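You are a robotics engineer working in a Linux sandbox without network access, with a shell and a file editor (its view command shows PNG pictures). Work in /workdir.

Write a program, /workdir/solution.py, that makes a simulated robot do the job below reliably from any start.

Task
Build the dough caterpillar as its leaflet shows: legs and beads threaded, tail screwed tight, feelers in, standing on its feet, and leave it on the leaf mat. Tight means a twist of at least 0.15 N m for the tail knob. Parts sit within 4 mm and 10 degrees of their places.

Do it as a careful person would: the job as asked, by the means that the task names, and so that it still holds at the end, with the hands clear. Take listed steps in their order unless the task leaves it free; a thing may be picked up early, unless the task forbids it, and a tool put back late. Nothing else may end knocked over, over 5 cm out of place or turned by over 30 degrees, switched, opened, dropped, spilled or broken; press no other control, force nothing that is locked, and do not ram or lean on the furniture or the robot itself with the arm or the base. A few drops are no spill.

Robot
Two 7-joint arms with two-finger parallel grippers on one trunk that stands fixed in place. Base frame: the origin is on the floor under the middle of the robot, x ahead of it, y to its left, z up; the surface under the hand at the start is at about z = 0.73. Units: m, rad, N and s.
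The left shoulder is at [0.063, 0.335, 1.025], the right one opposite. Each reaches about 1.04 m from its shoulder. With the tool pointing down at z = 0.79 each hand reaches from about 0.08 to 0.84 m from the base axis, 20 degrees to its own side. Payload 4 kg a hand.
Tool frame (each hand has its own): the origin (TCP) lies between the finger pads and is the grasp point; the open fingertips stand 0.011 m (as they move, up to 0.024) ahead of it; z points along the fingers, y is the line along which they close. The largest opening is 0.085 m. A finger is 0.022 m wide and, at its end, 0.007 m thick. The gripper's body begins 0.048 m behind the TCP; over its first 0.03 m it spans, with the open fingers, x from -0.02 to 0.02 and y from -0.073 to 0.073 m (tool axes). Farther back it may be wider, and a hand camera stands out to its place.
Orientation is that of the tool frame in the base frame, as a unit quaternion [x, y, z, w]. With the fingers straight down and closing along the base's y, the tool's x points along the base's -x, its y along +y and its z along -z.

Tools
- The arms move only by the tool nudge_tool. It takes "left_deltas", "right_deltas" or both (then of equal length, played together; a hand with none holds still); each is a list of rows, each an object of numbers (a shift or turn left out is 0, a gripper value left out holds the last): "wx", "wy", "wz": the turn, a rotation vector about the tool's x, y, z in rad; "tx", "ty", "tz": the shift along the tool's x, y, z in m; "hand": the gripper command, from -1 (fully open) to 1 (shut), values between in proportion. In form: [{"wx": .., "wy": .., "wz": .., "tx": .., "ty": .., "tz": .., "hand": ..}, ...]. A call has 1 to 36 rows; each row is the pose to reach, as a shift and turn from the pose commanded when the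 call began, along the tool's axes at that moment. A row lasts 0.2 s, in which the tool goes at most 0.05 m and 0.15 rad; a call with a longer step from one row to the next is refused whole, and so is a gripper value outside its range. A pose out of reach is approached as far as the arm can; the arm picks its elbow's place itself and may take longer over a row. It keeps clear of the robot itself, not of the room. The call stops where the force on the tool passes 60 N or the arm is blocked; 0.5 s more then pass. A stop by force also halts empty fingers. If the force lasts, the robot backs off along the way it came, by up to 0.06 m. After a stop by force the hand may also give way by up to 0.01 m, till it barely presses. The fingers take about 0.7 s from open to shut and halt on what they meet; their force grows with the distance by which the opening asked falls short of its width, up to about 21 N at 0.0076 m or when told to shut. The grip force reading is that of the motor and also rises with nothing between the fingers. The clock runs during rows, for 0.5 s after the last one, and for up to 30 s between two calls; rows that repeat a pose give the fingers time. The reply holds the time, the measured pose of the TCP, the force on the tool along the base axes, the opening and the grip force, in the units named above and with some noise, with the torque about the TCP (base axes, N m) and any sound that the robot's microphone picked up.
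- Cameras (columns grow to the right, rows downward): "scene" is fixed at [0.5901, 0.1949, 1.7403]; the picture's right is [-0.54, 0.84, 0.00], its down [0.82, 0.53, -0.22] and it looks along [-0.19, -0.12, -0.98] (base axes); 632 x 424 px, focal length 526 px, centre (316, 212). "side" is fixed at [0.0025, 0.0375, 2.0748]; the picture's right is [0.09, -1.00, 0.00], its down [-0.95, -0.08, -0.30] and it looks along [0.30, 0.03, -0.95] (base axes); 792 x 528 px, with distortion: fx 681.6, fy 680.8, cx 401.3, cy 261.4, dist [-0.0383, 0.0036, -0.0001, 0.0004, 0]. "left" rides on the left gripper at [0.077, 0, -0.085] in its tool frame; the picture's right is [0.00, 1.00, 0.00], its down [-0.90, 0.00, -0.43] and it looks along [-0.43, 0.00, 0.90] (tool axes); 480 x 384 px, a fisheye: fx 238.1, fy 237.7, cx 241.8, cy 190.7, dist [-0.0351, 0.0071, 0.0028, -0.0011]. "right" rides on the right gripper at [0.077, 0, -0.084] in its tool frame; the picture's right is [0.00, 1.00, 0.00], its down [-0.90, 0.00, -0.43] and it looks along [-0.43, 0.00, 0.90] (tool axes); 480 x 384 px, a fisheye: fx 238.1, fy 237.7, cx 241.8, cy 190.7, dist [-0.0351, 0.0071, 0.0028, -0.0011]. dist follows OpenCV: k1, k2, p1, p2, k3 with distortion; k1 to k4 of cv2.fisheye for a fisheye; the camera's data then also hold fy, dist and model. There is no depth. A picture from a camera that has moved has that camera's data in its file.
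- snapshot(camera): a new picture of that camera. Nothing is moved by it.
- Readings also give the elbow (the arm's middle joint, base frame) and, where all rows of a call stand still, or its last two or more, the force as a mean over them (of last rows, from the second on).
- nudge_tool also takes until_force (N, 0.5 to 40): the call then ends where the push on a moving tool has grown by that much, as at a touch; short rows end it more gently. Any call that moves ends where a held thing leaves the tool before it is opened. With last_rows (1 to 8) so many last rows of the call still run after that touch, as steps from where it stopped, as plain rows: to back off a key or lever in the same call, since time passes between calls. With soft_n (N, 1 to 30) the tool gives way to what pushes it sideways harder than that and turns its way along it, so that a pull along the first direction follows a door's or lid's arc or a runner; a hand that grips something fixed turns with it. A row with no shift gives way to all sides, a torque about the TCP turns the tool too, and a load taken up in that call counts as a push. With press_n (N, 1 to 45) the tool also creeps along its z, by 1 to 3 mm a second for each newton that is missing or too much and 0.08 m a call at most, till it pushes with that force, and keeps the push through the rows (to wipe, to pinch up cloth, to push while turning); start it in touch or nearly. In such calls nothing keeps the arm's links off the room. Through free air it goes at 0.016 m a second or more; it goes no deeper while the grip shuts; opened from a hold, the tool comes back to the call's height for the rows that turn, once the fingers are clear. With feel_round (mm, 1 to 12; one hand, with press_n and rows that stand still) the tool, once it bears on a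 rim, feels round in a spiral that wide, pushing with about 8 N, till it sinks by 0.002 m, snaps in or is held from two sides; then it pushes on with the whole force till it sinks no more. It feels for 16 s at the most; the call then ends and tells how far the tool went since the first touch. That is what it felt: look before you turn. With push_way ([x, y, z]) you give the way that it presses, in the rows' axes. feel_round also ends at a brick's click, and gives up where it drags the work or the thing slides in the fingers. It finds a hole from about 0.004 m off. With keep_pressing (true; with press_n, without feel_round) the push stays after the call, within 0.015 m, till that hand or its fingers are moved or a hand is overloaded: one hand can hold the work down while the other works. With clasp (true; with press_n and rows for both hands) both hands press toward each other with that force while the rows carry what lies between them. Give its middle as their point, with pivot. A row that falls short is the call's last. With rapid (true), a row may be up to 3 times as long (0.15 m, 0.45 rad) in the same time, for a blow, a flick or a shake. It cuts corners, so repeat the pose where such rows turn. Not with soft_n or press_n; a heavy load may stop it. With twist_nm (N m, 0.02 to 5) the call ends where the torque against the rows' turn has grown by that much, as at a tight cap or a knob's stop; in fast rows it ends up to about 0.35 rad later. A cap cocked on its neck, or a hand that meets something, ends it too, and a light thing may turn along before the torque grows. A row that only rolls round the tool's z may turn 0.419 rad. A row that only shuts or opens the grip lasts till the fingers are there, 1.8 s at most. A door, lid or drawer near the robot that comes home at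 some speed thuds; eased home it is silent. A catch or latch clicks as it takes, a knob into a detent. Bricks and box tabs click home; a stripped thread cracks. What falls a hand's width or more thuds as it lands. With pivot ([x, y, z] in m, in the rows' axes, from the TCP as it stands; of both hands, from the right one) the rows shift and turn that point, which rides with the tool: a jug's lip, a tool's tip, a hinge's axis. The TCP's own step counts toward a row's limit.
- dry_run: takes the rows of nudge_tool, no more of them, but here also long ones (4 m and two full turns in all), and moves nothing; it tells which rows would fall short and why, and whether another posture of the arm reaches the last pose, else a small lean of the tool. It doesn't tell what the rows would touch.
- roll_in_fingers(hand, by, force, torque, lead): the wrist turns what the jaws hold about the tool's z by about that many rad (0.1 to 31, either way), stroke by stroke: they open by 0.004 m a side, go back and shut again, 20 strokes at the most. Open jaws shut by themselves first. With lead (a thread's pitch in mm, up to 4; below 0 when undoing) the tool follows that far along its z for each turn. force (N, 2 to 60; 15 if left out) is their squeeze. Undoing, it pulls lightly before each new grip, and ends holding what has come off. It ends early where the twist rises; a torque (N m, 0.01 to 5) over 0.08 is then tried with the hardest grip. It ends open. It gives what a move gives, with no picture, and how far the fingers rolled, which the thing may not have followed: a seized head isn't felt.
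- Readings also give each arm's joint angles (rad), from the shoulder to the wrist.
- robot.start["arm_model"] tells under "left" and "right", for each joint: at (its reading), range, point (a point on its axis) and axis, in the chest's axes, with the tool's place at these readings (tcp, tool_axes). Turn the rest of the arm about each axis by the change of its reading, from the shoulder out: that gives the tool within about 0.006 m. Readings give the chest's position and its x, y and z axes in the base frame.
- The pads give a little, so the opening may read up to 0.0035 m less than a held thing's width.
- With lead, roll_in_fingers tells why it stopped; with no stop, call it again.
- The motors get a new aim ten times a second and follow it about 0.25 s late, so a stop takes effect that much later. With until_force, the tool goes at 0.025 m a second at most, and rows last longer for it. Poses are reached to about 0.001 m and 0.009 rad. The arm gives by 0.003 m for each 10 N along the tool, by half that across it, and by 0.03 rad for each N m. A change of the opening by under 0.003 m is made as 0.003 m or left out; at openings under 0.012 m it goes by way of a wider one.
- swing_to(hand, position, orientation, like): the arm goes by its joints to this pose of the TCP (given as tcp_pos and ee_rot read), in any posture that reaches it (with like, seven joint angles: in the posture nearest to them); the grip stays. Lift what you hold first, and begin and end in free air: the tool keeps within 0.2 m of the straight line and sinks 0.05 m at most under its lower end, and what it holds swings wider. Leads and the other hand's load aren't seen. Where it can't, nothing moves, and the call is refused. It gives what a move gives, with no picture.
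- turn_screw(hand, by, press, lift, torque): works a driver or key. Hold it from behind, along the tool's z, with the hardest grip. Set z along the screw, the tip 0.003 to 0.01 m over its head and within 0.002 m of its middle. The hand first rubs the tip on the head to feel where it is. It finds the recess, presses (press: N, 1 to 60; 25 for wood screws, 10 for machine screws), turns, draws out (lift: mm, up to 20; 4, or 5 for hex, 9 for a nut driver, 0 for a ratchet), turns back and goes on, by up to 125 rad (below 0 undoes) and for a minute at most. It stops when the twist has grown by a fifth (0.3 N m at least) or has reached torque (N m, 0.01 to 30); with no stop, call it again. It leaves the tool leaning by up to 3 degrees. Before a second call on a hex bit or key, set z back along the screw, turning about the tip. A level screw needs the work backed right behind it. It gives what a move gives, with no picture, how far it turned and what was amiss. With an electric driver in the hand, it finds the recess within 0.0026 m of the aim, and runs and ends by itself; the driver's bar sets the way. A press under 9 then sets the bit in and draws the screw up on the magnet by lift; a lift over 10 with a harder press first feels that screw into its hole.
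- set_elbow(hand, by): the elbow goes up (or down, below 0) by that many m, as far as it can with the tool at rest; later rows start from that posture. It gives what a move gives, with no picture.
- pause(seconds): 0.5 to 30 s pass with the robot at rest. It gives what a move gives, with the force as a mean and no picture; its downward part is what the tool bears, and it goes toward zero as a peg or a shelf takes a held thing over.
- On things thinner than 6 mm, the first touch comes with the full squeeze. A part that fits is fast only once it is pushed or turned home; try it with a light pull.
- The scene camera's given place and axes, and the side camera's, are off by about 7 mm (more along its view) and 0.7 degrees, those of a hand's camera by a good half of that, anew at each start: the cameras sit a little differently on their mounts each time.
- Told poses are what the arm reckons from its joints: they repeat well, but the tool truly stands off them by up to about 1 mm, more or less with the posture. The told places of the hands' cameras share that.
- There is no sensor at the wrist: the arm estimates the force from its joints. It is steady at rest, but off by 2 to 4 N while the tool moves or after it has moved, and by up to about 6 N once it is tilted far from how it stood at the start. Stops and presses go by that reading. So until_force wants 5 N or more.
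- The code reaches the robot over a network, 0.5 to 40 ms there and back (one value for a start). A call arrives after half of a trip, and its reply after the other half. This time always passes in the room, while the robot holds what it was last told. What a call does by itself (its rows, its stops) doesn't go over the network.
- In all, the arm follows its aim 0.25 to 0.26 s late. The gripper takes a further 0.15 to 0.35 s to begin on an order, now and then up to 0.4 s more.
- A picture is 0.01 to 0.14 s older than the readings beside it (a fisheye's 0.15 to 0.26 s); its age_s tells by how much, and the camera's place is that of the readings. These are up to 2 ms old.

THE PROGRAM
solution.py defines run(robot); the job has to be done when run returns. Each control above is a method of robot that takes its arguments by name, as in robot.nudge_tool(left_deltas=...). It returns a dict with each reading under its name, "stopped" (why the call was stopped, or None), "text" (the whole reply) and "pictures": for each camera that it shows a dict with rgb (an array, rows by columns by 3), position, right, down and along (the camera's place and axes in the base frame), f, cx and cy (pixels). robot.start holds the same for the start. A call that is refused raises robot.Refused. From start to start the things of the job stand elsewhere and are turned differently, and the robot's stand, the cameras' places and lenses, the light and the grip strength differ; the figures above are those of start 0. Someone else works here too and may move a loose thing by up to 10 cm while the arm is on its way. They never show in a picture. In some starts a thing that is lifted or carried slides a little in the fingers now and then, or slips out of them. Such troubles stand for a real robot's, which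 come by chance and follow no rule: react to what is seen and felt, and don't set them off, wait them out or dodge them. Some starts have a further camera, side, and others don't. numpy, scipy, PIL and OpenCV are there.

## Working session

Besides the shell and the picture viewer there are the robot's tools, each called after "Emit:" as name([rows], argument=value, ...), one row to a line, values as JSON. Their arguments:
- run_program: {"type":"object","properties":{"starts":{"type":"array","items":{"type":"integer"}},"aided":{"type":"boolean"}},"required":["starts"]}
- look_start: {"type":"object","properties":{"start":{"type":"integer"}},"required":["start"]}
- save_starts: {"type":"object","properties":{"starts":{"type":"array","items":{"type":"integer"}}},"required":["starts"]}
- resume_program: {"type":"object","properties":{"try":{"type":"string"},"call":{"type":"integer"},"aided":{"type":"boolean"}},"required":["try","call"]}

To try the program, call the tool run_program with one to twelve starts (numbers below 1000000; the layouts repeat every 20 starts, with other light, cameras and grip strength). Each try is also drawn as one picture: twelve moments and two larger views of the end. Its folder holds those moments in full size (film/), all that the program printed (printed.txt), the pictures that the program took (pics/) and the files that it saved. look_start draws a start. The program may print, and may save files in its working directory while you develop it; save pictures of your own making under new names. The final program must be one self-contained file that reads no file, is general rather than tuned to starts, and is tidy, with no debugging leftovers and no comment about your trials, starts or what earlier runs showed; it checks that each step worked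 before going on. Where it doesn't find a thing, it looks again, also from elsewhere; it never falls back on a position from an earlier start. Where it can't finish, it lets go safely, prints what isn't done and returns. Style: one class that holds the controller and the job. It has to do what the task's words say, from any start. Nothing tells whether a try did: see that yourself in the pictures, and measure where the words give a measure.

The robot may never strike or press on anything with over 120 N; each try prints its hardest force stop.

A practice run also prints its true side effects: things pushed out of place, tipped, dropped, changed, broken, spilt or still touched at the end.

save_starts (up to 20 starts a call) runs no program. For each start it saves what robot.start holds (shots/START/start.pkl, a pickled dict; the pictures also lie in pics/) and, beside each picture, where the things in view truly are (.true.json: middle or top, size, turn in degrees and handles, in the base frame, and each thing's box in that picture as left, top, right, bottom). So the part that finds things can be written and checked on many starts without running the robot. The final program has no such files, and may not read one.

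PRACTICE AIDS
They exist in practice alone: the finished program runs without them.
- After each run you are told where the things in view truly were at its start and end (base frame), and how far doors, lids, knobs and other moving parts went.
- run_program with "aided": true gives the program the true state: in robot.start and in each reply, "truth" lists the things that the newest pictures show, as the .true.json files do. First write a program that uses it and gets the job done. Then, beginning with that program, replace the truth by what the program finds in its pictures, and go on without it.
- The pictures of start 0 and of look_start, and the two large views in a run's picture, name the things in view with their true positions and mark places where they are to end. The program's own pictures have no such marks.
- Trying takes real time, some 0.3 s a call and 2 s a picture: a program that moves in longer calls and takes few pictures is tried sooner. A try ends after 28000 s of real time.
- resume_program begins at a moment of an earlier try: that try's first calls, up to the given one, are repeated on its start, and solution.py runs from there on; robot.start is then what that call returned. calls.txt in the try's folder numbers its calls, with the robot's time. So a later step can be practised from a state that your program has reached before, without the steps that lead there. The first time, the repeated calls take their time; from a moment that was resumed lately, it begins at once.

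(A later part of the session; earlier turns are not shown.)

```bash
cd /workdir; cat src/a_geometry.py src/b_shapes.py src/c_seeing.py
```

```text
"""Builds the dough caterpillar of the leaflet and leaves it standing on the leaf mat.

The head is stood on the mat with its rod up, the legs and beads are threaded from above, and
the tail knob is screwed on while the other hand holds the head. The caterpillar is then tipped
onto its feet and gets its feelers. Everything is found with the two hand cameras, by fitting
the outlines of the parts to the edges in the pictures.
"""
from itertools import product
from types import SimpleNamespace as Record

import cv2
import numpy as np
from numpy.linalg import inv, norm
from scipy.spatial.transform import Rotation

MM = 0.001
DEG = np.pi / 180
UP = np.array([0.0, 0.0, 1.0])
HANDS = ("left", "right")
TABLE = 0.73
MAT, MAT_TOP = (0.2, 0.4), TABLE + 2 * MM
LEAFLET_WIDTH, LEAFLET_HEIGHT, LEAFLET_SLOPE = 0.42, 0.265, 0.72
TURNS = np.arange(0, 360, 30) * DEG


# ------------------------------------------------------------------ poses, as 4 x 4 matrices

def frame(position=(0, 0, 0), turn=(0, 0, 0)):
    """The pose with that position and rotation vector; stacks of them give stacks."""
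    position, turn = np.broadcast_arrays(np.asarray(position, float), np.asarray(turn, float))
    pose = np.zeros(turn.shape[:-1] + (4, 4))
    matrices = Rotation.from_rotvec(turn.reshape(-1, 3).copy()).as_matrix()
    pose[..., :3, :3] = matrices.reshape(turn.shape + (3,))
    pose[..., :3, 3] = position
    pose[..., 3, 3] = 1
    return pose


def origin(pose):
    return pose[..., :3, 3]


def turn_of(pose):
    turns = Rotation.from_matrix(pose[..., :3, :3].reshape(-1, 3, 3)).as_rotvec()
    return turns.reshape(pose.shape[:-2] + (3,))


def apply(pose, points):
    return points @ np.swapaxes(pose[..., :3, :3], -1, -2) + pose[..., None, :3, 3]


def moved(pose, shift):
    return frame(shift) @ pose


def placed(pose, position):
    return moved(pose, position - origin(pose))


def at_height(pose, z):
    return moved(pose, np.multiply.outer(z - pose[..., 2, 3], UP))


def upright(position, yaw=0.0):
    return frame(position, np.multiply.outer(yaw, UP))


def aim(position, heading, lean=0.0):
    """A tool pose, fingers down, that leans them toward the heading and its camera away."""
    return upright(position, heading) @ frame(turn=(0, np.pi - lean, 0))


def on_its_side(position, heading):
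    """The pose of a lying part: z toward the heading, x down."""
    return upright(position, heading) @ frame(turn=(0, np.pi / 2, 0))


def heading_of(pose):
    """The heading of a pose made by aim; for an upright or lying part, the one it was made with."""
    return np.arctan2(-pose[..., 0, 1], pose[..., 1, 1])


def stands(pose):
    return pose[2, 2] > 0.7


def toward(heading):
    return np.array([np.cos(heading), np.sin(heading), 0.0])


def wrap(angle):
    return (angle + np.pi) % (2 * np.pi) - np.pi


def unit(vectors):
    return vectors / np.maximum(norm(vectors, axis=-1, keepdims=True), 1e-12)


def apart(one, other):
    """The level distance between two poses."""
    return norm((origin(one) - origin(other))[..., :2], axis=-1)


def between(start, end, swing, share):
    """The pose a share of the way along a straight move that swings so far about the vertical."""
    rest = turn_of(inv(start) @ upright((0, 0, 0), -swing) @ end)
    pose = upright((0, 0, 0), swing * share) @ start @ frame(turn=rest * share)
    return placed(pose, origin(start) + (origin(end) - origin(start)) * share)


def difference(one, other):
    """How far two poses are apart, and by what angle."""
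    step = inv(one) @ other
    return norm(origin(step)), norm(turn_of(step))


# ------------------------------------------------------------------ the parts

# A shape is a list of convex pieces. Each has a mix of red, green and blue that reads higher
# inside its outline than outside. A piece that is `facing` somewhere is a hole in a surface.
MIX = {"blue": (-1, 0, 1), "orange": (1, 0, -1), "red": (1, -1, 0), "purple": (0, -3, 2.4),
       "pale": (0, 0, 2), "cream": (1, -2, 1), "wood": (2, 0, -2), "dark": (-0.4, -0.5, -0.3),
       "dark blue": (0, -0.5, -1), "dark orange": (-1, -0.3, 0), "dark red": (-1.2, 0, 0)}
# Hue in degrees, saturation and brightness, each from and to, with the table taken for white.
COLOURS = {"blue": (180, 230, 0.45, 1, 0.2, 2), "orange": (18, 55, 0.6, 1, 0.4, 2),
           "red": (-25, 12, 0.52, 1, 0.25, 2), "purple": (240, 300, 0.28, 1, 0.2, 2),
           "brown": (-25, 32, 0.1, 0.6, 0.17, 0.72), "green": (80, 160, 0.09, 1, 0.3, 2),
           "wood": (10, 50, 0.2, 0.6, 0.45, 1.1)}


def piece(points, colour=None, facing=None):
    mix = None if colour is None else np.array(MIX[colour], float)
    return Record(points=np.asarray(points, float) * MM, mix=mix, facing=facing)


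def lathe(profile, sides=36):
    angles = np.arange(sides) * 2 * np.pi / sides
    return np.array([(r * np.cos(a), r * np.sin(a), z) for r, z in profile for a in angles])


def ball(radius, half_length, centre=0.0):
    angles = np.linspace(-1, 1, 13) * np.arcsin(half_length / radius)
    return lathe(zip(radius * np.cos(angles), centre + radius * np.sin(angles)))


def box(xs, ys, zs):
    return np.array([(x, y, z) for x in xs for y in ys for z in zs], float)


def plate(corners, side=1):
    return np.array([(x, side * y, z) for x, y in corners for z in (-5, 5)], float)


def posed(shape, pose):
    return [Record(points=apply(pose, each.points), mix=each.mix,
                   facing=None if each.facing is None else pose[:3, :3] @ each.facing)
            for each in shape]


def bead(colour):
    bores = [piece(lathe([(6.9, 16 * end)]), f"dark {colour}", end * UP) for end in (1, -1)]
    return [piece(ball(22.1, 18), colour)] + bores


def feeler(length):
    return [piece(ball(7.5, 7.5), "red"),
            piece(lathe([(3, 0), (3, 2.5 - length), (2, -length)], 16), "wood")]


def rod(start, colour="wood"):
    """The rod, from so many mm above the head's middle up to its tip."""
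    shaft = [piece(box((-4.5, 4.5), (-4.5, 4.5), (start, 224)), colour)] if start < 224 else []
    return shaft + [piece(lathe([(3.6, max(start, 224)), (3.6, 243), (2.8, 244)], 16), colour)]


# Each part's z runs along the rod, toward the tail, and its x toward the feet.
HUB = [(-14, 8.5), (-8.8, 14), (4.9, 14), (14, 4)]
SHANK = [(4.9, 14), (25.3, 21.8), (34, 21.8), (34, 11.5), (14, 4), (4.9, 4)]
TOE = [(25.3, 21.8), (27.2, 29), (31.5, 29), (34, 26), (34, 21.8)]
LEG = ([piece(np.r_[plate(HUB), plate(HUB, -1)], "dark")]
       + [piece(plate(corners, side), "dark") for corners in (SHANK, TOE) for side in (1, -1)]
       + [piece(box((-4.8, 4.8), (-4.8, 4.8), [5 * end]), "dark", end * UP) for end in (1, -1)])
KNOB = [piece(lathe([(15, -17), (16, -3.5), (14, 3), (10, 8), (6.7, 13), (1.5, 16)]), "purple")]
STICK = 51.5 * MM                      # from the middle of a feeler's ball to its foot
FEELER = feeler(51.5)
HEAD_BACK, ROD_TIP = 21 * MM, 244 * MM  # along the rod, from the middle of the head
HOLES = np.array([(-24.3, 11.35, -1.2), (-24.3, -11.35, -1.2)]) * MM
HOLE_DEPTH = 17 * MM
HEAD = [piece(ball(27, 21), "cream")] + [
    piece([hole + (side * 0.467 * y, y, z) for y, z, _ in lathe([(3.4, 0)], 16)], "dark",
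          unit(hole)) for hole, side in zip(HOLES / MM, (1, -1))]
BLOCK = [piece(box((-21, 69), (-20, 20), (-56.5, -34.5)), "wood")]   # about one of its feelers
# The open gripper as its own camera sees it: pad, finger, knuckle, links and palm, in tool axes.
GRIPPER = [piece(np.multiply(corners, (1, side, 1)), "dark") for side in (1, -1) for corners in (
    [(11.4, 48.5, -1.6), (11.3, 48.6, 6.2), (9.9, 41.6, 8.1), (-10.1, 42.3, 9.3), (-9.5, 41.8, -27)],
    [(7.7, 55.2, -25.1), (7.5, 55.3, -1.9), (7.4, 53.4, 3.1)],
    [(11.8, 56.3, -36), (12.9, 54.5, -32.9), (12.6, 52.5, -30.1)],
    [(8.1, 67.3, -35.3), (7.3, 60.9, -32.4)],
    [(12.6, 69.6, -66.7), (12.4, 73.1, -41.3), (12.4, 72.5, -38.7), (12.6, 70.2, -36.5),
     (13.1, 65.7, -35.9), (11.4, 62.3, -37.6)],
    [(-10.6, 61, -41.5), (-11, 58.2, -65.4)],
    [(17.9, 29.3, -67.7), (17.5, 40, -55.4), (17.5, 31.3, -47.7), (18.1, 20.7, -60)],
    [(8.8, 23.6, -56.4), (9, 20.1, -53.1), (8.9, 16.2, -51.2)],
    [(11.1, 16.3, -49.7), (11, 7.8, -49.7), (10.8, 3.8, -50.7)])]



def kind_of_part(shape, colour, symmetries, **measures):
    """A kind of part; its symmetries are the turns after which it is the same.

    Its measures, in mm: the radius; the height of its middle when standing and lying; the least
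    and greatest width of its patch of colour; the opening with which the fingers come, the
    squeeze that they are told to shut to, and the least that they read with it gripped.
    """
    return Record(shape=shape, colour=colour, symmetries=symmetries, round=len(symmetries) > 1,
                  **{name: np.multiply(value, MM) for name, value in measures.items()})


SPINS = upright((0, 0, 0), TURNS)
PARTS = {
    "leg": kind_of_part(LEG, "brown", SPINS[:1], radius=32, standing=5, lying=5,
                        patch=(25, 65), opening=48, squeeze=0, gripped=25),
    "knob": kind_of_part(KNOB, "purple", SPINS, radius=17, standing=17, lying=16,
                         patch=(24, 50), opening=55, squeeze=0, gripped=28),
    "feeler": kind_of_part(FEELER, "red", SPINS, radius=9, standing=56.5, lying=7.5,
                           patch=(9, 23), opening=35, squeeze=0, gripped=11),
    **{colour: kind_of_part(bead(colour), colour, np.r_[SPINS, SPINS @ frame(turn=(np.pi, 0, 0))],
                            radius=23, standing=18, lying=22,
                            patch=(32, 68), opening=64, squeeze=35, gripped=35.8)
       for colour in ("blue", "orange", "red")}}
ORDER = ("leg", "blue", "orange", "leg", "red", "blue", "leg", "orange", "knob")
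LENGTHS = np.array([2 * PARTS[kind].standing for kind in ORDER])
TOPS = HEAD_BACK + np.r_[0, np.cumsum(LENGTHS)]    # where so many parts end, from the head's middle
PLACES = frame(np.outer(TOPS[:-1] + LENGTHS / 2, UP))
STANDING, LYING = MAT_TOP + HEAD_BACK, MAT_TOP + 34 * MM   # the height of the head's middle


def body_shape(count):
    """The head and its rod with so many parts on it."""
    return HEAD + rod(21) + [each for kind, place in zip(ORDER[:count], PLACES)
                             for each in posed(PARTS[kind].shape, place) if each.facing is None]


# ------------------------------------------------------------------ pictures

def make_view(picture, tool, opening, mount=None):
    """A hand camera's picture, white-balanced on its bright parts, with the camera's pose.

    mount is the camera's pose in the tool's frame, and the told one where it is left out.
    """
    rgb = picture["rgb"].astype(np.float32)
    brightness = rgb.sum(axis=2)
    low, high = np.percentile(brightness, (60, 90))
    white = np.median(rgb[(brightness >= low) & (brightness <= high)], axis=0)
    axes = np.column_stack([picture[axis] for axis in ("right", "down", "along")])
    told = frame(picture["position"], Rotation.from_matrix(axes).as_rotvec())
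    return Record(rgb=cv2.GaussianBlur(rgb / np.maximum(white, 1), (0, 0), 0.6), tool=tool,
                  pose=told if mount is None else tool @ mount, dist=np.array(picture["dist"]),
                  focal=np.array([picture["f"], picture["fy"]]),
                  centre=np.array([picture["cx"], picture["cy"]]),
                  blanks=posed(fingers(opening), tool))


def fingers(opening):
    """Blank pieces for what the hand hides in its own picture."""
    half = opening / 2 / MM
    tip = 24 - 13 * (half / 42.5) ** 3
    blocks = [box((-11, 11), (half, half + 8), (tip - 38, tip)),
              box((-8, 8), (half, half + 14), (tip - 45, tip - 6)),
              np.r_[box((-14, 19), (half + 1, half + 30), [tip - 42]),
                    box((-19, 19), (0, 62), [-80]), box([-19], (0, 40), [-48])]]
    return [piece(block * (1, side, 1)) for block in blocks for side in (1, -1)]


def hiding(view, shape):
    """The view with whatever a posed shape covers left out."""
    blanks = [piece(each.points / MM) for each in shape if each.facing is None]
    return Record(**{**vars(view), "blanks": view.blanks + blanks})


def from_tool(view):
    """The view in the frame of the tool that took it."""
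    back = inv(view.tool)
    return Record(**{**vars(view), "pose": back @ view.pose, "blanks": posed(view.blanks, back)})


def stretch(view, angle):
    return np.polyval(np.r_[view.dist[::-1], 1], angle ** 2)


def project(view, points):
    local = (points - origin(view.pose)) @ view.pose[:3, :3]
    angle = np.arctan2(norm(local[..., :2], axis=-1), local[..., 2])[..., None]
    return unit(local[..., :2]) * angle * stretch(view, angle) * view.focal + view.centre


def sight(view, pixels):
    """The directions, in the base frame, in which those pixels look."""
    offset = (pixels - view.centre) / view.focal
    angle = radius = norm(offset, axis=-1, keepdims=True)
    for _ in range(6):
        angle = radius / stretch(view, angle)
    return np.concatenate([unit(offset) * np.sin(angle), np.cos(angle)], -1) @ view.pose[:3, :3].T


def in_picture(view, pixels, margin=6):
    size = np.array(view.rgb.shape[1::-1])
    return (((pixels > margin) & (pixels < size - margin)).all(axis=-1)
            & (norm(pixels - view.centre, axis=-1) < 0.53 * size[0] - margin))


def sample(view, pixels):
    pixels = pixels.astype(np.float32)
    return cv2.remap(view.rgb, pixels[..., 0], pixels[..., 1], cv2.INTER_LINEAR)


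def coloured(rgb, colour):
    hue, saturation, value = np.moveaxis(cv2.cvtColor(rgb, cv2.COLOR_RGB2HSV), -1, 0)
    first, last, pale, full, dark, bright = COLOURS[colour]
    return (((hue - first) % 360 < last - first) & (saturation > pale) & (saturation <= full)
            & (value > dark) & (value < bright))


def patches(view, colour, z):
    """The patches of a colour, each as the points where its pixels meet the level z."""
    mask = cv2.morphologyEx(coloured(view.rgb, colour).astype(np.uint8), cv2.MORPH_OPEN,
                            np.ones((3, 3), np.uint8))
    for blank in view.blanks:
        cv2.fillConvexPoly(mask, cv2.convexHull(project(view, blank.points).astype(np.int32)), 0)
    count, labels = cv2.connectedComponents(mask)
    eye, found = origin(view.pose), []
    for label in range(1, count):
        pixels = np.argwhere(labels == label)[:, ::-1]
        rays = sight(view, pixels)
        if len(pixels) >= 15 and rays[:, 2].max() < -0.15:
            ranges = (z - eye[2]) / rays[:, 2]
            points = eye + rays * ranges[:, None]
            width = 2 * np.sqrt((ranges ** 2).sum() / view.focal.prod() / np.pi)
            found.append(Record(points=points, middle=points.mean(axis=0), width=width))
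    return found


def outline(view, shape, spacing=2.5):
    """Points along the outline of a posed shape: in space, in the picture, normal and mix."""
    eye = origin(view.pose)
    shape = [each for each in shape if each.facing is None
             or each.facing @ unit(eye - each.points.mean(axis=0)) > 0.35]
    ahead = unit(sum(unit(each.points.mean(axis=0) - eye) for each in shape if each.mix is not None))
    across = unit(np.cross(ahead, view.pose[:3, 1]))
    axes = np.column_stack([across, np.cross(ahead, across), ahead])
    hulls, rims = [], []
    for each in shape:
        local = (each.points - eye) @ axes
        flat = local[:, :2] / np.maximum(local[:, 2:], 0.1 * norm(local, axis=1, keepdims=True))
        order = cv2.convexHull(flat.astype(np.float32), returnPoints=False)[:, 0]
        order = np.r_[order, order[0]]
        outward = unit(np.diff(flat[order], axis=0)[:, ::-1] * (1, -1))
        if each.facing is None:
            hulls.append((each, outward, (outward * flat[order[1:]]).sum(axis=1)))
        if each.mix is not None:
            rims.append((each, each.points[order], outward))
    found = []
    for each, corners, outward in rims:
        angles = norm(np.diff(unit(corners - eye), axis=0), axis=1)
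        lengths = np.r_[0, np.cumsum(angles)] * view.focal[0]
        marks = np.arange(spacing / 2, lengths[-1], spacing)
        side = np.searchsorted(lengths, marks) - 1
        share = (marks - lengths[side]) / np.diff(lengths)[side]
        ranges = norm(corners - eye, axis=1)
        share = share * ranges[side] / (share * ranges[side] + (1 - share) * ranges[side + 1])
        points = corners[side] + (corners[side + 1] - corners[side]) * share[:, None]
        local = (points - eye) @ axes
        beyond = local[:, :2] / local[:, 2:] + outward[side] * 1.5 / view.focal[0]
        pixels = project(view, points)
        keep = in_picture(view, pixels)
        for other, normals, limits in hulls:
            if other is not each and (each.facing is None or other.mix is None):
                keep &= (beyond @ normals.T > limits).any(axis=1)
        along = unit(project(view, points + unit(np.diff(corners, axis=0))[side] * 1e-5) - pixels)
        found.append(np.c_[points, pixels, along[:, ::-1] * (1, -1),
                           np.tile(each.mix, (len(points), 1))][keep])
    return np.split(np.concatenate(found), (3, 5, 7), axis=1)


def edges(view, pixels, normals, mixes, reach):
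    """How far along each normal the picture's edge lies, and how much that finding counts."""
    steps = np.arange(-reach - 1.5, reach + 1.6, 0.5)
    colours = sample(view, pixels[:, None] + normals[:, None] * steps[:, None])
    profile = (colours * mixes[:, None]).sum(axis=2)
    fall, steps = profile[:, :-4] - profile[:, 4:], steps[2:-2]
    left, middle, right = fall[:, :-2], fall[:, 1:-1], fall[:, 2:]
    peaks = np.where((middle >= left) & (middle >= right), middle, 0)
    best = np.argmax(peaks / (1 + (steps[1:-1] / reach) ** 2), axis=1)
    left, middle, right, peak = (row[np.arange(len(best)), best]
                                 for row in (left, middle, right, peaks))
    offsets = steps[1:-1][best] + 0.25 * (right - left) / np.maximum(2 * middle - left - right, 1e-6)
    return np.where(peak > 0, offsets, 0), np.clip((peak - 0.04) / 0.08, 0, 1)


def fit(views, shape, guess, slack, reaches=(8, 5, 3, 2, 2), axes=np.eye(3), give=MM):
    """The pose near a guess at which a shape's outline lies on the edges in the pictures.

    slack is the uncertainty of the guess along and about the axes, in mm and degrees; the
    shape may also swell a little. Returns the pose and the share of the outline that the
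    pictures bear out.
    """
    scale = np.r_[np.multiply(slack, np.repeat((MM, DEG), 3)), 0.4]
    change, pose, score = np.zeros(7), guess, 0.0
    for reach in reaches:
        slopes, gaps, weights = [], [], []
        for view in views:
            points, pixels, normals, mixes = outline(view, posed(shape, pose) + view.blanks)
            if len(points):
                offsets, counts = edges(view, pixels, normals, mixes, reach)
                pull = ((project(view, points + axes.T[:, None] * 1e-5) - pixels) * normals).sum(2)
                twist = np.cross((points - origin(pose)) @ axes, pull.T)
                swell = 1 + give * view.focal[0] / norm(points - origin(view.pose), axis=1)
                slopes.append(np.c_[pull.T / 1e-5, twist / 1e-5, swell] * scale)
                gaps.append(offsets - change[6] * scale[6] * swell)
                weights.append(counts)
        if sum(map(len, gaps)) < 12:
            return guess, 0.0
        slopes, gaps, weights = (np.concatenate(rows) for rows in (slopes, gaps, weights))
        step = np.zeros(7)
        for tolerance in (reach, reach / 2, reach / 4, reach / 4):
            trust = weights / (1 + ((gaps - slopes @ step) / tolerance) ** 2) ** 2
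            step = np.linalg.solve(slopes.T * trust @ slopes + np.eye(7),
                                   slopes.T * trust @ gaps - change)
        change += step
        score = np.mean(weights * np.exp(-(gaps - slopes @ step) ** 2))
        shift, turn = (change * scale)[:6].reshape(2, 3) @ axes.T
        pose = placed(frame(turn=turn) @ guess, origin(guess) + shift)
    return pose, score


def cover(view, shape, colour):
    """The share of a posed shape's outline that has the colour just inside it."""
    solid = [each for each in shape if each.facing is None]
    _, pixels, normals, _ = outline(view, solid + view.blanks)
    if len(pixels) < 6:
        return 0.0
    return coloured(sample(view, (pixels - 2 * normals)[None]), colour).mean()
```

```bash
cd /workdir; cat src/d_finding.py src/e_arms.py
```

```text
# ------------------------------------------------------------------ finding things

def obstacle(xs, ys, zs, radius=0.0, slope=0.0):
    """A box, given by ranges or single values, that is widened by the radius and may lean back."""
    return Record(low=np.array([np.min(each) for each in (xs, ys, zs)]),
                  high=np.array([np.max(each) for each in (xs, ys, zs)]),
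                  radius=radius, slope=slope)


def clearest(fits):
    return max(fits, key=lambda found: found[1], default=(None, 0.0))


def find_mount(view):
    """The camera's pose in the tool's frame, from the open gripper's outline, and the score."""
    view = from_tool(view)
    view.blanks = []
    seen, score = clearest(
        fit([view], posed(GRIPPER, inv(view.pose)), view.pose @ frame((0, 0, depth * MM)),
            (3, 3, 6, 0.4, 0.4, 0.4), (16, 12, 8, 5, 3, 2, 2, 2), view.pose[:3, :3], 0)
        for depth in (-8, -4, 0, 4, 8))
    return view.pose @ inv(seen) @ view.pose, score


def find_mat(views):
    """The middle of the mat, with y along its length and x away from the robot."""
    greens = [patch.points[:, :2] for view in views for patch in patches(view, "green", MAT_TOP)
              if patch.width > 0.1]
    if not greens:
        return []
    hull = cv2.convexHull(np.concatenate(greens).astype(np.float32))
    shape = Record(**cv2.moments(hull))
    mat = upright((shape.m10 / shape.m00, shape.m01 / shape.m00, MAT_TOP),
                  np.arctan2(-2 * shape.mu11, shape.mu02 - shape.mu20) / 2)
    # In a glaring picture only the leaf shows, which is a little smaller than the mat.
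    sides = np.ptp(hull[:, 0] @ mat[:2, :2], axis=0)
    return [mat] if np.allclose(sides, np.subtract(MAT, 0.015), atol=0.045) else []


def on_mat(mat, points, margin=0.0):
    return (abs(apply(inv(mat), points)[..., :2]) < np.divide(MAT, 2) - margin).all()


def find_leaflet(views, mat):
    """The leaflet as an obstacle: its print is the busiest stretch of the slope behind the mat."""
    foot, step = mat[0, 3] + MAT[0] / 2 + 0.025, 2 * MM
    ys, heights = np.meshgrid(np.arange(-0.4, 0.45, step), np.arange(0.02, 0.2, step))
    grid = np.stack([foot + LEAFLET_SLOPE * heights, ys, TABLE + heights], axis=-1)
    busy = sum((abs(np.gradient(sample(view, project(view, grid)).sum(axis=2), axis=0)) > 0.08)
               .sum(axis=0) for view in views)
    middle = ys[0, np.argmax(np.convolve(busy, np.ones(int((LEAFLET_WIDTH - 0.02) / step)), "same"))]
    return obstacle((foot - 0.015, 2), middle + np.array([-0.5, 0.5]) * (LEAFLET_WIDTH + 0.02),
                    (0, TABLE + LEAFLET_HEIGHT), slope=LEAFLET_SLOPE)


def find_column(views, count):
    """Where the colours of the standing rod, with so many parts on it, line up best."""
    bands = [(PARTS[kind].colour, place[2, 3]) for kind, place in zip(ORDER[:count], PLACES)]
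    bands += [("wood", height) for height in np.arange(TOPS[count] + 10 * MM, ROD_TIP, 20 * MM)]
    grid = np.stack(np.meshgrid(np.arange(0.25, 0.8, 3 * MM), np.arange(-0.4, 0.45, 3 * MM),
                                STANDING), axis=-1)[:, :, 0]
    votes = sum(coloured(sample(view, project(view, grid + height * UP)), colour).astype(float)
                for colour, height in bands for view in views)
    return grid.reshape(-1, 3)[np.argmax(cv2.blur(votes, (3, 3)))]


def body_guesses(views, count):
    """Poses that the head may have with so many parts on its rod, standing or lying."""
    yield from upright(find_column(views, count), TURNS if count else TURNS[:1])
    for view in views if count == len(ORDER) else ():
        for tail in sized_patches(view, PARTS["knob"], LYING):
            for middle in sized_patches(view, PARTS["red"], LYING):
                along = unit(tail.middle - middle.middle)
                yield on_its_side(tail.middle - PLACES[-1, 2, 3] * along,
                                  np.arctan2(along[1], along[0]))


def find_body(views, count, expected):
    """The head's pose, with so many parts on its rod: where it is expected, or else anywhere."""
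    shape, slack = body_shape(count), (6, 6, 0.5, 0.1, 0.1, 6 if count else 0.1)
    for guesses in (expected, body_guesses(views, count)):
        pose, score = clearest(fit(views, shape, guess, slack) for guess in guesses)
        if score > 0.5:
            return [pose]
    return []


def is_there(views, part, pose):
    """Whether the views show that part at that pose."""
    pose, score = fit(views, part.shape, pose, (1, 1, 2, 1, 1, 2), (3, 2))
    shape = posed(part.shape, pose)
    return score > 0.4 and np.mean([cover(view, shape, part.colour) for view in views]) > 0.4


def has_feeler(views, place):
    """Whether the views show a feeler in that place, in which it may lean a little."""
    pose, score = fit(views, feeler(34), place, (4, 4, 2, 8, 8, 0.1))
    off, top = origin(inv(place) @ pose), posed(FEELER[:1], pose)
    return (score > 0.4 and norm(off[:2]) < 10 * MM and abs(off[2]) < 5 * MM
            and np.mean([cover(view, top, "red") for view in views]) > 0.4)


def sized_patches(view, part, z):
    return [patch for patch in patches(view, part.colour, z)
            if part.patch[0] < patch.width < part.patch[1]]


def part_guesses(view, kind, mat):
    """For each patch that may be such a part: the shapes and poses that it may have."""
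    part = PARTS[kind]
    for high, low in zip(patches(view, part.colour, TABLE + part.standing),
                         patches(view, part.colour, TABLE + part.lying)):
        steep = unit(origin(view.pose) - high.middle)[2] > 0.5
        if not (steep and part.patch[0] < low.width and high.width < part.patch[1]):
            continue
        high, low = (patch.middle + (MAT_TOP - TABLE) * on_mat(mat, low.middle[None]) * UP
                     for patch in (high, low))
        if kind == "leg":
            yield [(LEG, upright(high - 10 * MM * toward(turn), turn)) for turn in TURNS]
        elif kind == "feeler":
            yield ([(FEELER + BLOCK, upright(high, turn)) for turn in TURNS]
                   + [(FEELER, on_its_side(low, turn) @ frame(turn=(0, -5 * DEG, 0)))
                      for turn in np.arange(0, 360, 15) * DEG])
        else:
            yield ([(part.shape, upright(high))]
                   + [(part.shape, on_its_side(low, turn)) for turn in TURNS])


def find_parts(views, kind, mat):
    """The poses of the loose parts of a kind that the views show."""
    found, slack = [], (8, 8, 0.5, 0.1, 0.1, 15)
    for view in views:
        for options in part_guesses(view, kind, mat):
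            fits = [fit([view], shape, guess, slack, (8, 5, 3, 2)) for shape, guess in options]
            # A lying part has fewer marks to match, so it has to fit by far the better.
            pose, score = clearest((pose, score * (1 if stands(pose) else 0.87))
                                   for pose, score in fits)
            if score > 0.65:
                found.append((pose, score / norm(origin(pose) - origin(view.pose))))
    poses = []
    for pose, _ in sorted(found, key=lambda each: -each[1]):
        if all(apart(pose, other) > PARTS[kind].radius for other in poses):
            poses.append(pose)
    return poses


def find_obstacles(views):
    """Cylinders round all that may be a loose part."""
    found = []
    for view, part in product(views, PARTS.values()):
        for patch in sized_patches(view, part, TABLE + part.standing):
            if all(norm(patch.middle[:2] - other.low[:2]) > 10 * MM for other in found):
                top = TABLE + part.standing + part.lying
                found.append(obstacle(*patch.middle[:2], (0, top), part.radius))
    return found


# ------------------------------------------------------------------ the arms

JOINT_MARGINS = np.array([0.4, 0.3, 0.4, 0.25, 0.4, 0.25, 0.45])


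def arm_model(start, hand):
    model, chest = start["arm_model"][hand], np.array(start["chest position"])
    turn = Rotation.from_matrix(np.transpose(model["tool_axes"])).as_rotvec()
    return Record(at=np.array(model["at"]), limits=np.transpose(model["range"]),
                  points=chest + model["point"], axes=unit(np.array(model["axis"])),
                  tool=frame(chest + model["tcp"], turn))


def forward(arm, joints):
    """For rows of joint angles: the tool's pose, and each axis as a point and a direction."""
    links = frame(arm.points, (joints - arm.at)[..., None] * arm.axes) @ frame(-arm.points)
    for joint in range(1, 7):
        links[:, joint] = links[:, joint - 1] @ links[:, joint]
    return (links[:, -1] @ arm.tool, apply(links, arm.points[:, None])[:, :, 0],
            (links[..., :3, :3] @ arm.axes[..., None])[..., 0])


def follow(arm, joints, goals, steps=20):
    """Foresees straight moves from rows of joint angles to as many goals.

    Each move swings about the vertical by the way round that suits the arm better. Its strain
    is 0 for an arm at ease and 1 at a joint's limit.
    """
    count = len(joints)
    joints, goals = np.r_[joints, joints], np.r_[goals, goals]
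    start = forward(arm, joints)[0]
    swing = wrap(heading_of(goals) - heading_of(start))
    swing[count:] -= np.copysign(2 * np.pi, swing[count:])
    strain, tools, bones = np.zeros(2 * count), [], []
    for share in np.minimum(np.arange(1, steps + 3) / steps, 1):
        tool, points, axes = forward(arm, joints)
        wanted = between(start, goals, swing, share)
        error = np.c_[origin(wanted) - origin(tool), turn_of(wanted @ inv(tool))]
        slopes = np.concatenate([np.cross(axes, origin(tool)[:, None] - points), axes], axis=2)
        damped = slopes.swapaxes(1, 2) @ slopes + 1e-4 * np.eye(6)
        joints = joints + (slopes @ np.linalg.solve(damped, error[..., None]))[..., 0]
        room = np.minimum(joints - arm.limits[0], arm.limits[1] - joints)
        straight_elbow, straight_wrist = 1.5 - joints[:, 3] / 0.4, 0.6 - abs(joints[:, 5]) / 0.6
        strain = np.max([strain, (1 - room / JOINT_MARGINS).max(axis=1), straight_elbow,
                         straight_wrist], axis=0)
        tools.append(wanted)
        bones.append(points[:, 3:6])
    strain += norm(error[:, :3], axis=1) / 0.01
    effort = strain + 0.05 * abs(swing)
    rows = np.arange(count) + count * (effort[count:] + 0.2 < effort[:count])
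    return Record(joints=joints[rows], swing=swing[rows], strain=strain[rows],
                  tools=np.stack(tools, axis=1)[rows], bones=np.stack(bones, axis=1)[rows])


def hand_balls(opening):
    """Balls that fill the hand from its fingertips to the wrist: x, y, z and radius."""
    half = opening / 2 / MM
    sides = [(x, half + 4, z, 6) for x in (-6, 6) for z in (17, 3)] + [
        (0, half + 8, -12, 12), (0, half + 14, -35, 18), (0, 50, -60, 24), (78, 8, -102, 27)]
    middle = [(0, 0, -72, 24), (-36, 0, -100, 26), (45, 0, -110, 25), (0, 0, -120, 42),
              (0, 0, -170, 45), (0, 0, -220, 48), (0, 0, -265, 50)]
    return np.r_[sides, np.multiply(sides, (1, -1, 1, 1)), middle] * MM


def foresee(arm, joints, route, opening, obstacles, taken=None):
    """The joint angles after rows of routes, and a cost for their strain and their nearness.

    taken are the poses of the things that the routes are to pick up, which are no obstacles.
    """
    balls = hand_balls(opening)
    radii = np.r_[balls[:, 3], 0.06, 0.055, 0.055]
    strain, cost, gaps = 0, 0, np.full((len(obstacles), len(joints)), np.inf)
    for goals in route:
        move = follow(arm, joints, goals)
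        joints, strain = move.joints, np.maximum(strain, move.strain)
        cost += 0.06 * abs(move.swing) + norm(origin(goals) - origin(move.tools[:, 0]), axis=1)
        centres = np.concatenate([apply(move.tools, balls[:, :3]), move.bones], axis=2)
        for gap, each in zip(gaps, obstacles):
            sheared = centres - (centres[..., 2:] - TABLE) * (each.slope, 0, 0)
            outside = np.maximum(each.low - sheared, sheared - each.high)
            beside, beyond = norm(np.maximum(outside[..., :2], 0), axis=-1), outside[..., 2]
            beside += np.minimum(outside[..., :2].max(axis=-1), 0) - each.radius
            distance = (np.hypot(np.maximum(beside, 0), np.maximum(beyond, 0))
                        + np.minimum(np.maximum(beside, beyond), 0))
            np.minimum(gap, (distance - radii).min(axis=(1, 2)), out=gap)
    for gap, each in zip(gaps, obstacles):
        other = taken is None or norm(origin(taken)[:, :2] - each.low[:2], axis=1) > each.radius
        cost += other * 3 * np.maximum(1 - gap / 0.015, 0) ** 2
    return joints, cost + 4 * strain ** 2
```

```bash
cd /workdir; cat src/f_control.py
```

```text
# ------------------------------------------------------------------ the controller and the job

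WIDE = 0.085                           # the fingers' greatest opening
CLEAR = 1.06                           # a height of the tool at which it passes over the rod
FAR = 0.6                              # how far ahead the arms reach at that height
SIDE = 0.49                            # how far to the side the arms may reach
HOVER, LIFT = 0.12, 0.075              # over a grasp: for a look, and for carrying
LEAN = 40 * DEG                        # at this lean the rod passes between the hand's parts
ROD_ROOM = 45 * MM                     # how much of the rod fits under the palm of an upright hand
DETOUR = 2.0                           # what it costs a plan to take its part up a second time
# Where each hand rests and watches the table, and from where else it may look: x, y, heading.
LOOKOUTS = {"left": [(0.47, 0.32, -90), (0.55, 0.25, -180), (0.42, 0.22, 0)],
            "right": [(0.47, -0.17, 90), (0.55, -0.25, 180), (0.42, -0.10, 0)]}
REST_POSTURE = (0.4, 0.25, 0.5, 1.4, -0.1, 1.5, -1.5)
# Shifts in mm and turns in degrees with which a hole is felt for.
PROBES = [(0, 0, 0), (0, 0, 0), (1.5, 0, 0), (-1.5, 0, 0), (0, 1.5, 3), (0, -1.5, -3),
          (3, 0, -3), (-3, 0, 3)]
# From the middle of the mat: where the head stands, and where a part is put in between.
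WORK_SPOT, FREE_SPOT = (-0.045, 0.06), (0.055, -0.14)
PITCH = 1.25 * MM                      # of the tail's thread
THREAD, FREE_RUN = 41.0, 33.0          # how far the knob turns in all, and surely freely
TWIST = 0.21                           # N m, to which it is tightened
ATTEMPTS = 36                          # steps and setbacks after which the job is given up


def other(hand):
    return HANDS[1 - HANDS.index(hand)]


def overhead(pose):
    """The tool with its fingers down, high over a pose or as near to that as it reaches."""
    return aim(np.minimum(origin(at_height(pose, CLEAR)), (FAR, SIDE, CLEAR)), heading_of(pose))


def grip_on(point, reach, lean=0.0):
    """A tool pose that has the point so many mm ahead of the TCP."""
    return aim(point, 0, lean) @ frame((0, 0, -reach * MM))


def errand_to(end, depth, kind, grips):
    """To take a kind of part by one of the grips, bring it to the end and lower it so far."""
    return Record(kind=kind, grips=grips, depth=depth,
                  ends=end @ PARTS[kind].symmetries[:len(TURNS)])


# Tool poses in a part's frame. Legs and beads have leaning grips and straight ones.
LEG_GRIPS = ([aim((-12 * MM, 0, 20.3 * MM), 0, LEAN)],
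             [aim((-7.5 * MM, 0, 19.5 * MM), heading) for heading in (0, np.pi)])
BEAD_GRIPS = [grip_on((0, 0, 0), 12, LEAN)], [grip_on((0, 0, 0), 12)]
KNOB_GRIP = grip_on((0, 0, 0), 13)
HEAD_GRIPS = {hand: upright((0, 0, 0), heading * DEG) @ grip_on((0, 0, 2 * MM), 8, 50 * DEG)
              for hand, heading in zip(HANDS, (15, 0))}
RIGHTING_GRIPS = [grip_on((0, 0, -4 * MM), 17.5, lean * DEG) for lean in (45, -45)]
FEELER_GRIPS = [grip_on((0, 0, 0), 13.5), aim((0, 0, 0), 0, 45 * DEG) @ frame((0.0064, 0, -0.0193))]

# Where the work is held: its width there, the opening from which the fingers shut step by step,
# and the force that is enough. The head and the beads are of dough and don't bear a hard grip.
HOLDS = {"rod": (0.009, 0.009, 6), "head": (0.051, 0.0465, 13.5), "knob": (0.032, 0, 0),
         "waist": (0.033, 0.034, 5)}


class Builder:
    """Controls both arms and builds the caterpillar."""

    def __init__(self, robot):
        self.robot, self.readings = robot, robot.start
        self.arms = {hand: arm_model(robot.start, hand) for hand in HANDS}
        self.aims = {hand: self.tool(hand) for hand in HANDS}   # the poses last commanded
        self.resting = set()
        self.holder = None             # the hand that holds the head
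        self.mounts = {}               # each hand's camera in the frame of its tool
        self.views = []                # of the last survey
        self.mat = self.leaflet = None
        self.body = None               # the head's pose
        self.squared = False           # whether the head's turn about the rod is known
        self.count = 0                 # the parts on the rod
        self.turned = 0.0              # how far the knob is screwed on
        self.tight = False
        self.feelers = []              # the holes that have theirs

    # -------------------------------------------------------------- moving

    def tool(self, hand):
        turn = Rotation.from_quat(self.readings[f"{hand}_ee_rot"]).as_rotvec()
        return frame(self.readings[f"{hand}_tcp_pos"], turn)

    def joints(self, hand):
        return np.array([self.readings[f"{hand}_joint angles"]])

    def opening(self, hand):
        return self.readings[f"{hand}_gripper_width"]

    def call(self, name, **arguments):
        try:
            self.readings = getattr(self.robot, name)(**arguments)
        except self.robot.Refused as refusal:
            raise RuntimeError(f"{name} was refused: {refusal}") from refusal

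    def play(self, hand, steps, **options):
        """Runs rows of shifts and turns; tells whether they ended at a touch that was felt for."""
        rows = [dict(zip(("tx", "ty", "tz", "wx", "wy", "wz"), map(float, step))) for step in steps]
        self.resting.discard(hand)
        self.call("nudge_tool", **{f"{hand}_deltas": rows}, **options)
        wanted, tool = self.aims[hand] @ frame(steps[-1][:3], steps[-1][3:]), self.tool(hand)
        stopped = self.readings["stopped"]
        if not stopped and norm(origin(wanted) - origin(tool)) < 8 * MM:
            self.aims[hand] = between(wanted, tool, 0, 0 if options else 0.3)
            return False
        self.aims[hand] = tool
        if stopped and "as much as was asked" in stopped:
            return True
        raise RuntimeError(stopped or f"the {hand} hand fell short")

    def move(self, hand, *goals, speed=0.2, spin=0.7, **options):
        """Takes the tool through the goals in straight lines; tells whether it felt a touch."""
        pose, joints, path = self.aims[hand], self.joints(hand), []
        for goal in goals:
            foreseen = follow(self.arms[hand], joints, goal[None])
            swing = foreseen.swing[0]
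            length, angle = difference(pose @ frame(turn=swing * pose[2, :3]), goal)
            rows = int(max(length / speed, (abs(swing) + angle) / spin) / 0.2) + 1
            path += [between(pose, goal, swing, (row + 1) / rows) for row in range(rows)]
            pose, joints = goal, foreseen.joints
        while path:
            ahead = inv(self.aims[hand]) @ np.array(path[:36])
            steps = np.c_[origin(ahead), turn_of(ahead)]
            count = np.argmax(np.r_[norm(steps[:, 3:], axis=1) > 2.8, True])
            if self.play(hand, steps[:count], **options):
                return True
            path = path[count:]
        return False

    def travel(self, hand, goal):
        self.move(hand, overhead(self.aims[hand]), overhead(goal), goal)

    def ease_in(self, hand, goal):
        """The last stretch to a grasp, on which nothing should be met."""
        if self.move(hand, goal, until_force=10):
            raise RuntimeError(f"the {hand} hand met something on its way to a grasp")

    def grip(self, hand, opening):
        self.call("nudge_tool", **{f"{hand}_deltas": [{"hand": 1 - 2 * opening / WIDE}]})

    def go_to_lookout(self, hand, number=0):
        x, y, heading = LOOKOUTS[hand][number]
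        goal = aim((x, y, CLEAR + 0.05), heading * DEG)
        self.move(hand, overhead(self.aims[hand]), goal)
        self.grip(hand, WIDE)
        if number == 0:
            if abs(self.joints(hand) - REST_POSTURE).max() > 0.7:
                quaternion = Rotation.from_matrix(goal[:3, :3]).as_quat()
                self.call("swing_to", hand=hand, position=origin(goal).tolist(),
                          orientation=quaternion.tolist(), like=list(REST_POSTURE))
                self.aims[hand] = goal
            self.resting.add(hand)

    def rest(self):
        """Lets go and takes the hands back, up and away, the higher one first."""
        for hand in sorted(set(HANDS) - self.resting, key=lambda hand: -self.tool(hand)[2, 3]):
            self.grip(hand, min(self.opening(hand) + 0.018, WIDE))
            pose = self.aims[hand]
            back = pose @ frame((0, 0, -np.clip(CLEAR - pose[2, 3], 0, 0.05)))
            self.move(hand, back, placed(back, origin(overhead(back))), speed=0.12)
            self.go_to_lookout(hand)
        self.holder = None

    # -------------------------------------------------------------- looking

    def look(self, hand):
        self.call("pause", seconds=0.5)
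        picture = self.robot.snapshot(camera=hand)["pictures"][hand]
        return make_view(picture, self.tool(hand), self.opening(hand), self.mounts.get(hand))

    def calibrate(self, hand):
        """Finds how the hand's camera truly sits."""
        for number in range(len(LOOKOUTS[hand])):
            if number:
                self.go_to_lookout(hand, number)
            mount, score = find_mount(self.look(hand))
            if score > 0.35:
                self.mounts[hand] = mount
                return
        raise RuntimeError(f"the {hand} camera doesn't show its gripper clearly")

    def search(self, name, finder):
        """What a finder makes of the survey, with more views from elsewhere if need be."""
        found = finder(self.views)
        for number, hand in product((1, 2), HANDS):
            if not found:
                self.go_to_lookout(hand, number)
                self.views.append(self.look(hand))
                self.go_to_lookout(hand)
                found = finder(self.views)
        if not found:
            raise RuntimeError(f"no {name} is to be seen")
        return found

    def survey(self):
        """Looks the table over and notes how far the work has got."""
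        self.rest()
        for hand in HANDS:
            if hand not in self.mounts:
                self.calibrate(hand)
                self.rest()
        self.views = [self.look(hand) for hand in HANDS]
        if self.mat is None:
            self.mat = self.search("mat", find_mat)[0]
            self.leaflet = find_leaflet(self.views[:2], self.mat)
        expected = [] if self.body is None else [self.body]
        body = self.search("head", lambda views: find_body(views, self.count, expected))[0]
        if not expected or apart(body, self.body) > 10 * MM:
            self.body, self.squared = body, False
        if self.tight:
            self.body = body
            self.feelers = [hole for hole in range(2) if not stands(body)
                            and has_feeler(self.views[:2], self.feeler_place(hole))]
        elif self.count < len(ORDER):
            part, place = PARTS[ORDER[self.count]], body @ PLACES[self.count]
            lifts = np.arange(0, ROD_TIP - TOPS[self.count], 6 * MM)
            self.count += any(is_there(self.views[:2], part, moved(place, lift * UP))
                              for lift in lifts)

    def work_shape(self):
        """All that is put together so far, as it stands."""
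        return posed(body_shape(self.count), self.body) + [
            each for hole in self.feelers for each in posed(FEELER, self.feeler_place(hole))]

    def loose(self, views):
        shape = self.work_shape()
        return [hiding(view, shape) for view in views]

    def feeler_place(self, hole):
        mouth = self.body @ frame(HOLES[hole], (0, -np.pi / 2, 0))
        return mouth @ upright((STICK - HOLE_DEPTH) * UP, np.pi / 2)

    # -------------------------------------------------------------- taking and carrying

    def surroundings(self, hand):
        """What a hand has to keep clear of, but for the work itself."""
        return (find_obstacles(self.loose(self.views))
                + [self.leaflet, obstacle((0, 1), (SIDE, 2), (0, 2)),
                   obstacle(*LOOKOUTS[other(hand)][0][:2], (CLEAR + 0.04, 2), 0.1)]
                + [obstacle(*origin(self.feeler_place(hole))[:2], (0, LYING + 0.066), 7.5 * MM)
                   for hole in self.feelers])

    def work_obstacles(self):
        (x, y, z), tail = apply(self.body, np.outer((0, TOPS[-1]), UP))
        if not stands(self.body):
            return [obstacle((x, tail[0]), (y, tail[1]), (0, z + 0.027), 0.03)]
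        return [obstacle(x, y, (0, z + TOPS[self.count]), 0.04),
                obstacle(x, y, (0, z + ROD_TIP), 0.015)]

    def plan(self, errand, poses):
        """The easiest way to run an errand with one of the loose parts at those poses.

        A grasp has to come from above and close level, and a straight grip is liked better
        than a leaning one.
        """
        part, ends = PARTS[errand.kind], errand.ends
        takes = [(pose @ same, grip)
                 for pose, same, grip in product(poses, part.symmetries, errand.grips)
                 if (pose @ same @ grip)[2, 2] < -0.55 and abs((pose @ same @ grip)[2, 1]) < 0.1]
        parts, grips = (np.array(column) for column in zip(*takes))
        costs = 2 * (1 + grips[:, 2, 2])
        plans = []
        for hand in [other(self.holder)] if self.holder else HANDS:
            arm, around, grasps = self.arms[hand], self.surroundings(hand), parts @ grips
            everything = around + self.work_obstacles()
            joints, reach = foresee(arm, self.joints(hand).repeat(len(parts), axis=0),
                                    [overhead(grasps), moved(grasps, HOVER * UP), grasps],
                                    part.opening, everything, parts)
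            take, end, high = np.array(list(product(np.argsort(costs + reach)[:12],
                                                    range(len(ends)), (0, 1)))).T
            over = ends[end] @ grips[take]
            lifted = at_height(grasps[take], np.where(high, CLEAR, grasps[take, 2, 3] + LIFT))
            away = (origin(lifted) - origin(over)) * (1, 1, 0)
            beside = moved(over, unit(away) * np.minimum(norm(away, axis=1), 0.13)[:, None])
            route = [lifted, at_height(beside, lifted[:, 2, 3]), beside]
            joints, carry = foresee(arm, joints[take], route, part.gripped, everything, parts[take])
            _, lower = foresee(arm, joints, [over, moved(over, -errand.depth * UP)], part.gripped,
                               around, parts[take])
            total = (costs + reach)[take] + carry + lower + 0.5 * high
            best = np.argmin(total)
            plans.append(Record(cost=total[best], hand=hand, part=part, pose=parts[take[best]],
                                grip=grips[take[best]], end=ends[end[best]],
                                route=[poses[best] for poses in route]))
        return min(plans, key=lambda plan: plan.cost)

    def fetch(self, errand, poses):
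        """Picks up one of the loose parts, in a way that suits the errand. Returns the load."""
        kind, part = errand.kind, PARTS[errand.kind]
        for _ in range(3):
            load = self.plan(errand, poses)
            hand = load.hand
            if not self.holder and other(hand) not in self.resting:
                self.go_to_lookout(other(hand))
            self.travel(hand, moved(load.pose @ load.grip, HOVER * UP))
            self.grip(hand, part.opening)
            views = self.loose([self.look(hand)])
            poses = find_parts(views, kind, self.mat)
            if not poses:
                raise RuntimeError(f"the {kind} is no longer where it was")
            for pose in poses:
                same = min(pose @ part.symmetries, key=lambda each: difference(each, load.pose)[1])
                if np.all(difference(same, load.pose) < np.array([15 * MM, 20 * DEG])):
                    load.pose = same
                    return self.pick_up(load, views)
        raise RuntimeError(f"the {kind} isn't found the same twice")

    def pick_up(self, load, views):
        hand, part = load.hand, load.part
        turn = 0.1 if part.round and abs(load.pose[2, 2]) > 0.7 else 8
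        load.pose, _ = fit(views, part.shape, load.pose, (2, 2, 0.3, 0.1, 0.1, turn))
        self.move(hand, moved(load.pose @ load.grip, 0.04 * UP))
        self.ease_in(hand, load.pose @ load.grip)
        views += self.loose([self.look(hand)])
        load.pose, _ = fit(views, part.shape, load.pose, (1, 1, 0.2, 0.1, 0.1, turn / 2), (4, 3, 2, 2))
        if fit(views[-1:], part.shape, load.pose, (1, 1, 0.5, 0.1, 0.1, 1), (3, 2))[1] < 0.35:
            raise RuntimeError("the part isn't between the fingers")
        self.move(hand, load.pose @ load.grip, speed=0.02)
        self.grip(hand, part.squeeze)
        load.held = placed(inv(load.grip), origin(inv(self.tool(hand)) @ load.pose) * (1, 0, 1))
        self.check_grip(load)
        return load

    def holds(self, load):
        return load.part.gripped < self.opening(load.hand) < load.part.gripped + 8 * MM

    def check_grip(self, load):
        if not self.holds(load):
            raise RuntimeError(f"the {load.hand} hand doesn't hold its part")

    def look_at_load(self, load, shape=None):
        """Notes how the part sits in the fingers; returns the view of all else."""
        self.check_grip(load)
        view = self.look(load.hand)
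        shape, near = shape or load.part.shape, [from_tool(view)]
        steady, score = fit(near, shape, load.held, (0.2, 0.2, 0.2, 0.3, 0.5, 0.3), (3, 2, 2))
        slid, better = clearest(fit(near, shape, load.held @ frame(turn=pitch * load.held[1, :3]),
                                    (1, 0.5, 3, 1, 6, 1), (12, 8, 5, 3, 2, 2), load.held[:3, :3])
                                for pitch in np.array([0, -8, 8, -16, 16]) * DEG)
        load.held = slid if better > score + 0.08 else steady
        return hiding(view, posed(shape, view.tool @ load.held))

    def look_from_both_sides(self, load):
        """Two views from beside the load's end, the first from the side that the hand is on."""
        over = load.end @ inv(load.held)
        side = np.copysign(0.05, (inv(over) @ self.aims[load.hand])[1, 3])
        views = []
        for shift in (side, -side):
            self.move(load.hand, load.end @ inv(load.held) @ frame((0, shift, 0)), speed=0.1)
            views.append(self.look_at_load(load))
        return views

    def deliver(self, load, placing):
        """Carries the load to its end and places it; where that fails, it is put back."""
        try:
            self.move(load.hand, *load.route, speed=0.15)
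            self.check_grip(load)
            placing(load)
        except RuntimeError:
            if self.holds(load):
                tool = self.aims[load.hand]
                end = load.end @ load.grip
                if apart(tool, end) < 0.08:
                    self.move(load.hand, at_height(tool, end[2, 3]), *load.route[:0:-1], speed=0.1)
                self.move(load.hand, load.route[0], speed=0.1)
                self.set_down(load, load.pose)
            raise

    def set_down(self, load, pose):
        end = pose @ inv(load.held)
        self.move(load.hand, at_height(end, self.aims[load.hand][2, 3]), moved(end, 0.012 * UP),
                  speed=0.1)
        self.move(load.hand, moved(end, 0.5 * MM * UP), until_force=6)

    def find_loose(self, kind):
        return self.search(f"loose {kind}",
                           lambda views: find_parts(self.loose(views), kind, self.mat))

    def to_free_spot(self, kind, grips):
        """The errand that stands a part where it is easy to take."""
        spot = self.mat @ frame((*FREE_SPOT, PARTS[kind].standing + LIFT))
        return errand_to(spot, LIFT, kind, grips)

    def spot_is_free(self):
        spot = origin(self.mat @ frame((*FREE_SPOT, 0)))[:2]
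        return all(norm(each.low[:2] - spot) > each.radius + 0.04
                   for each in find_obstacles(self.loose(self.views)))

    def put_by(self, errand, poses):
        def stand(load):
            self.look_at_load(load)
            self.set_down(load, moved(load.end, -errand.depth * UP))

        self.deliver(self.fetch(errand, poses), stand)
```

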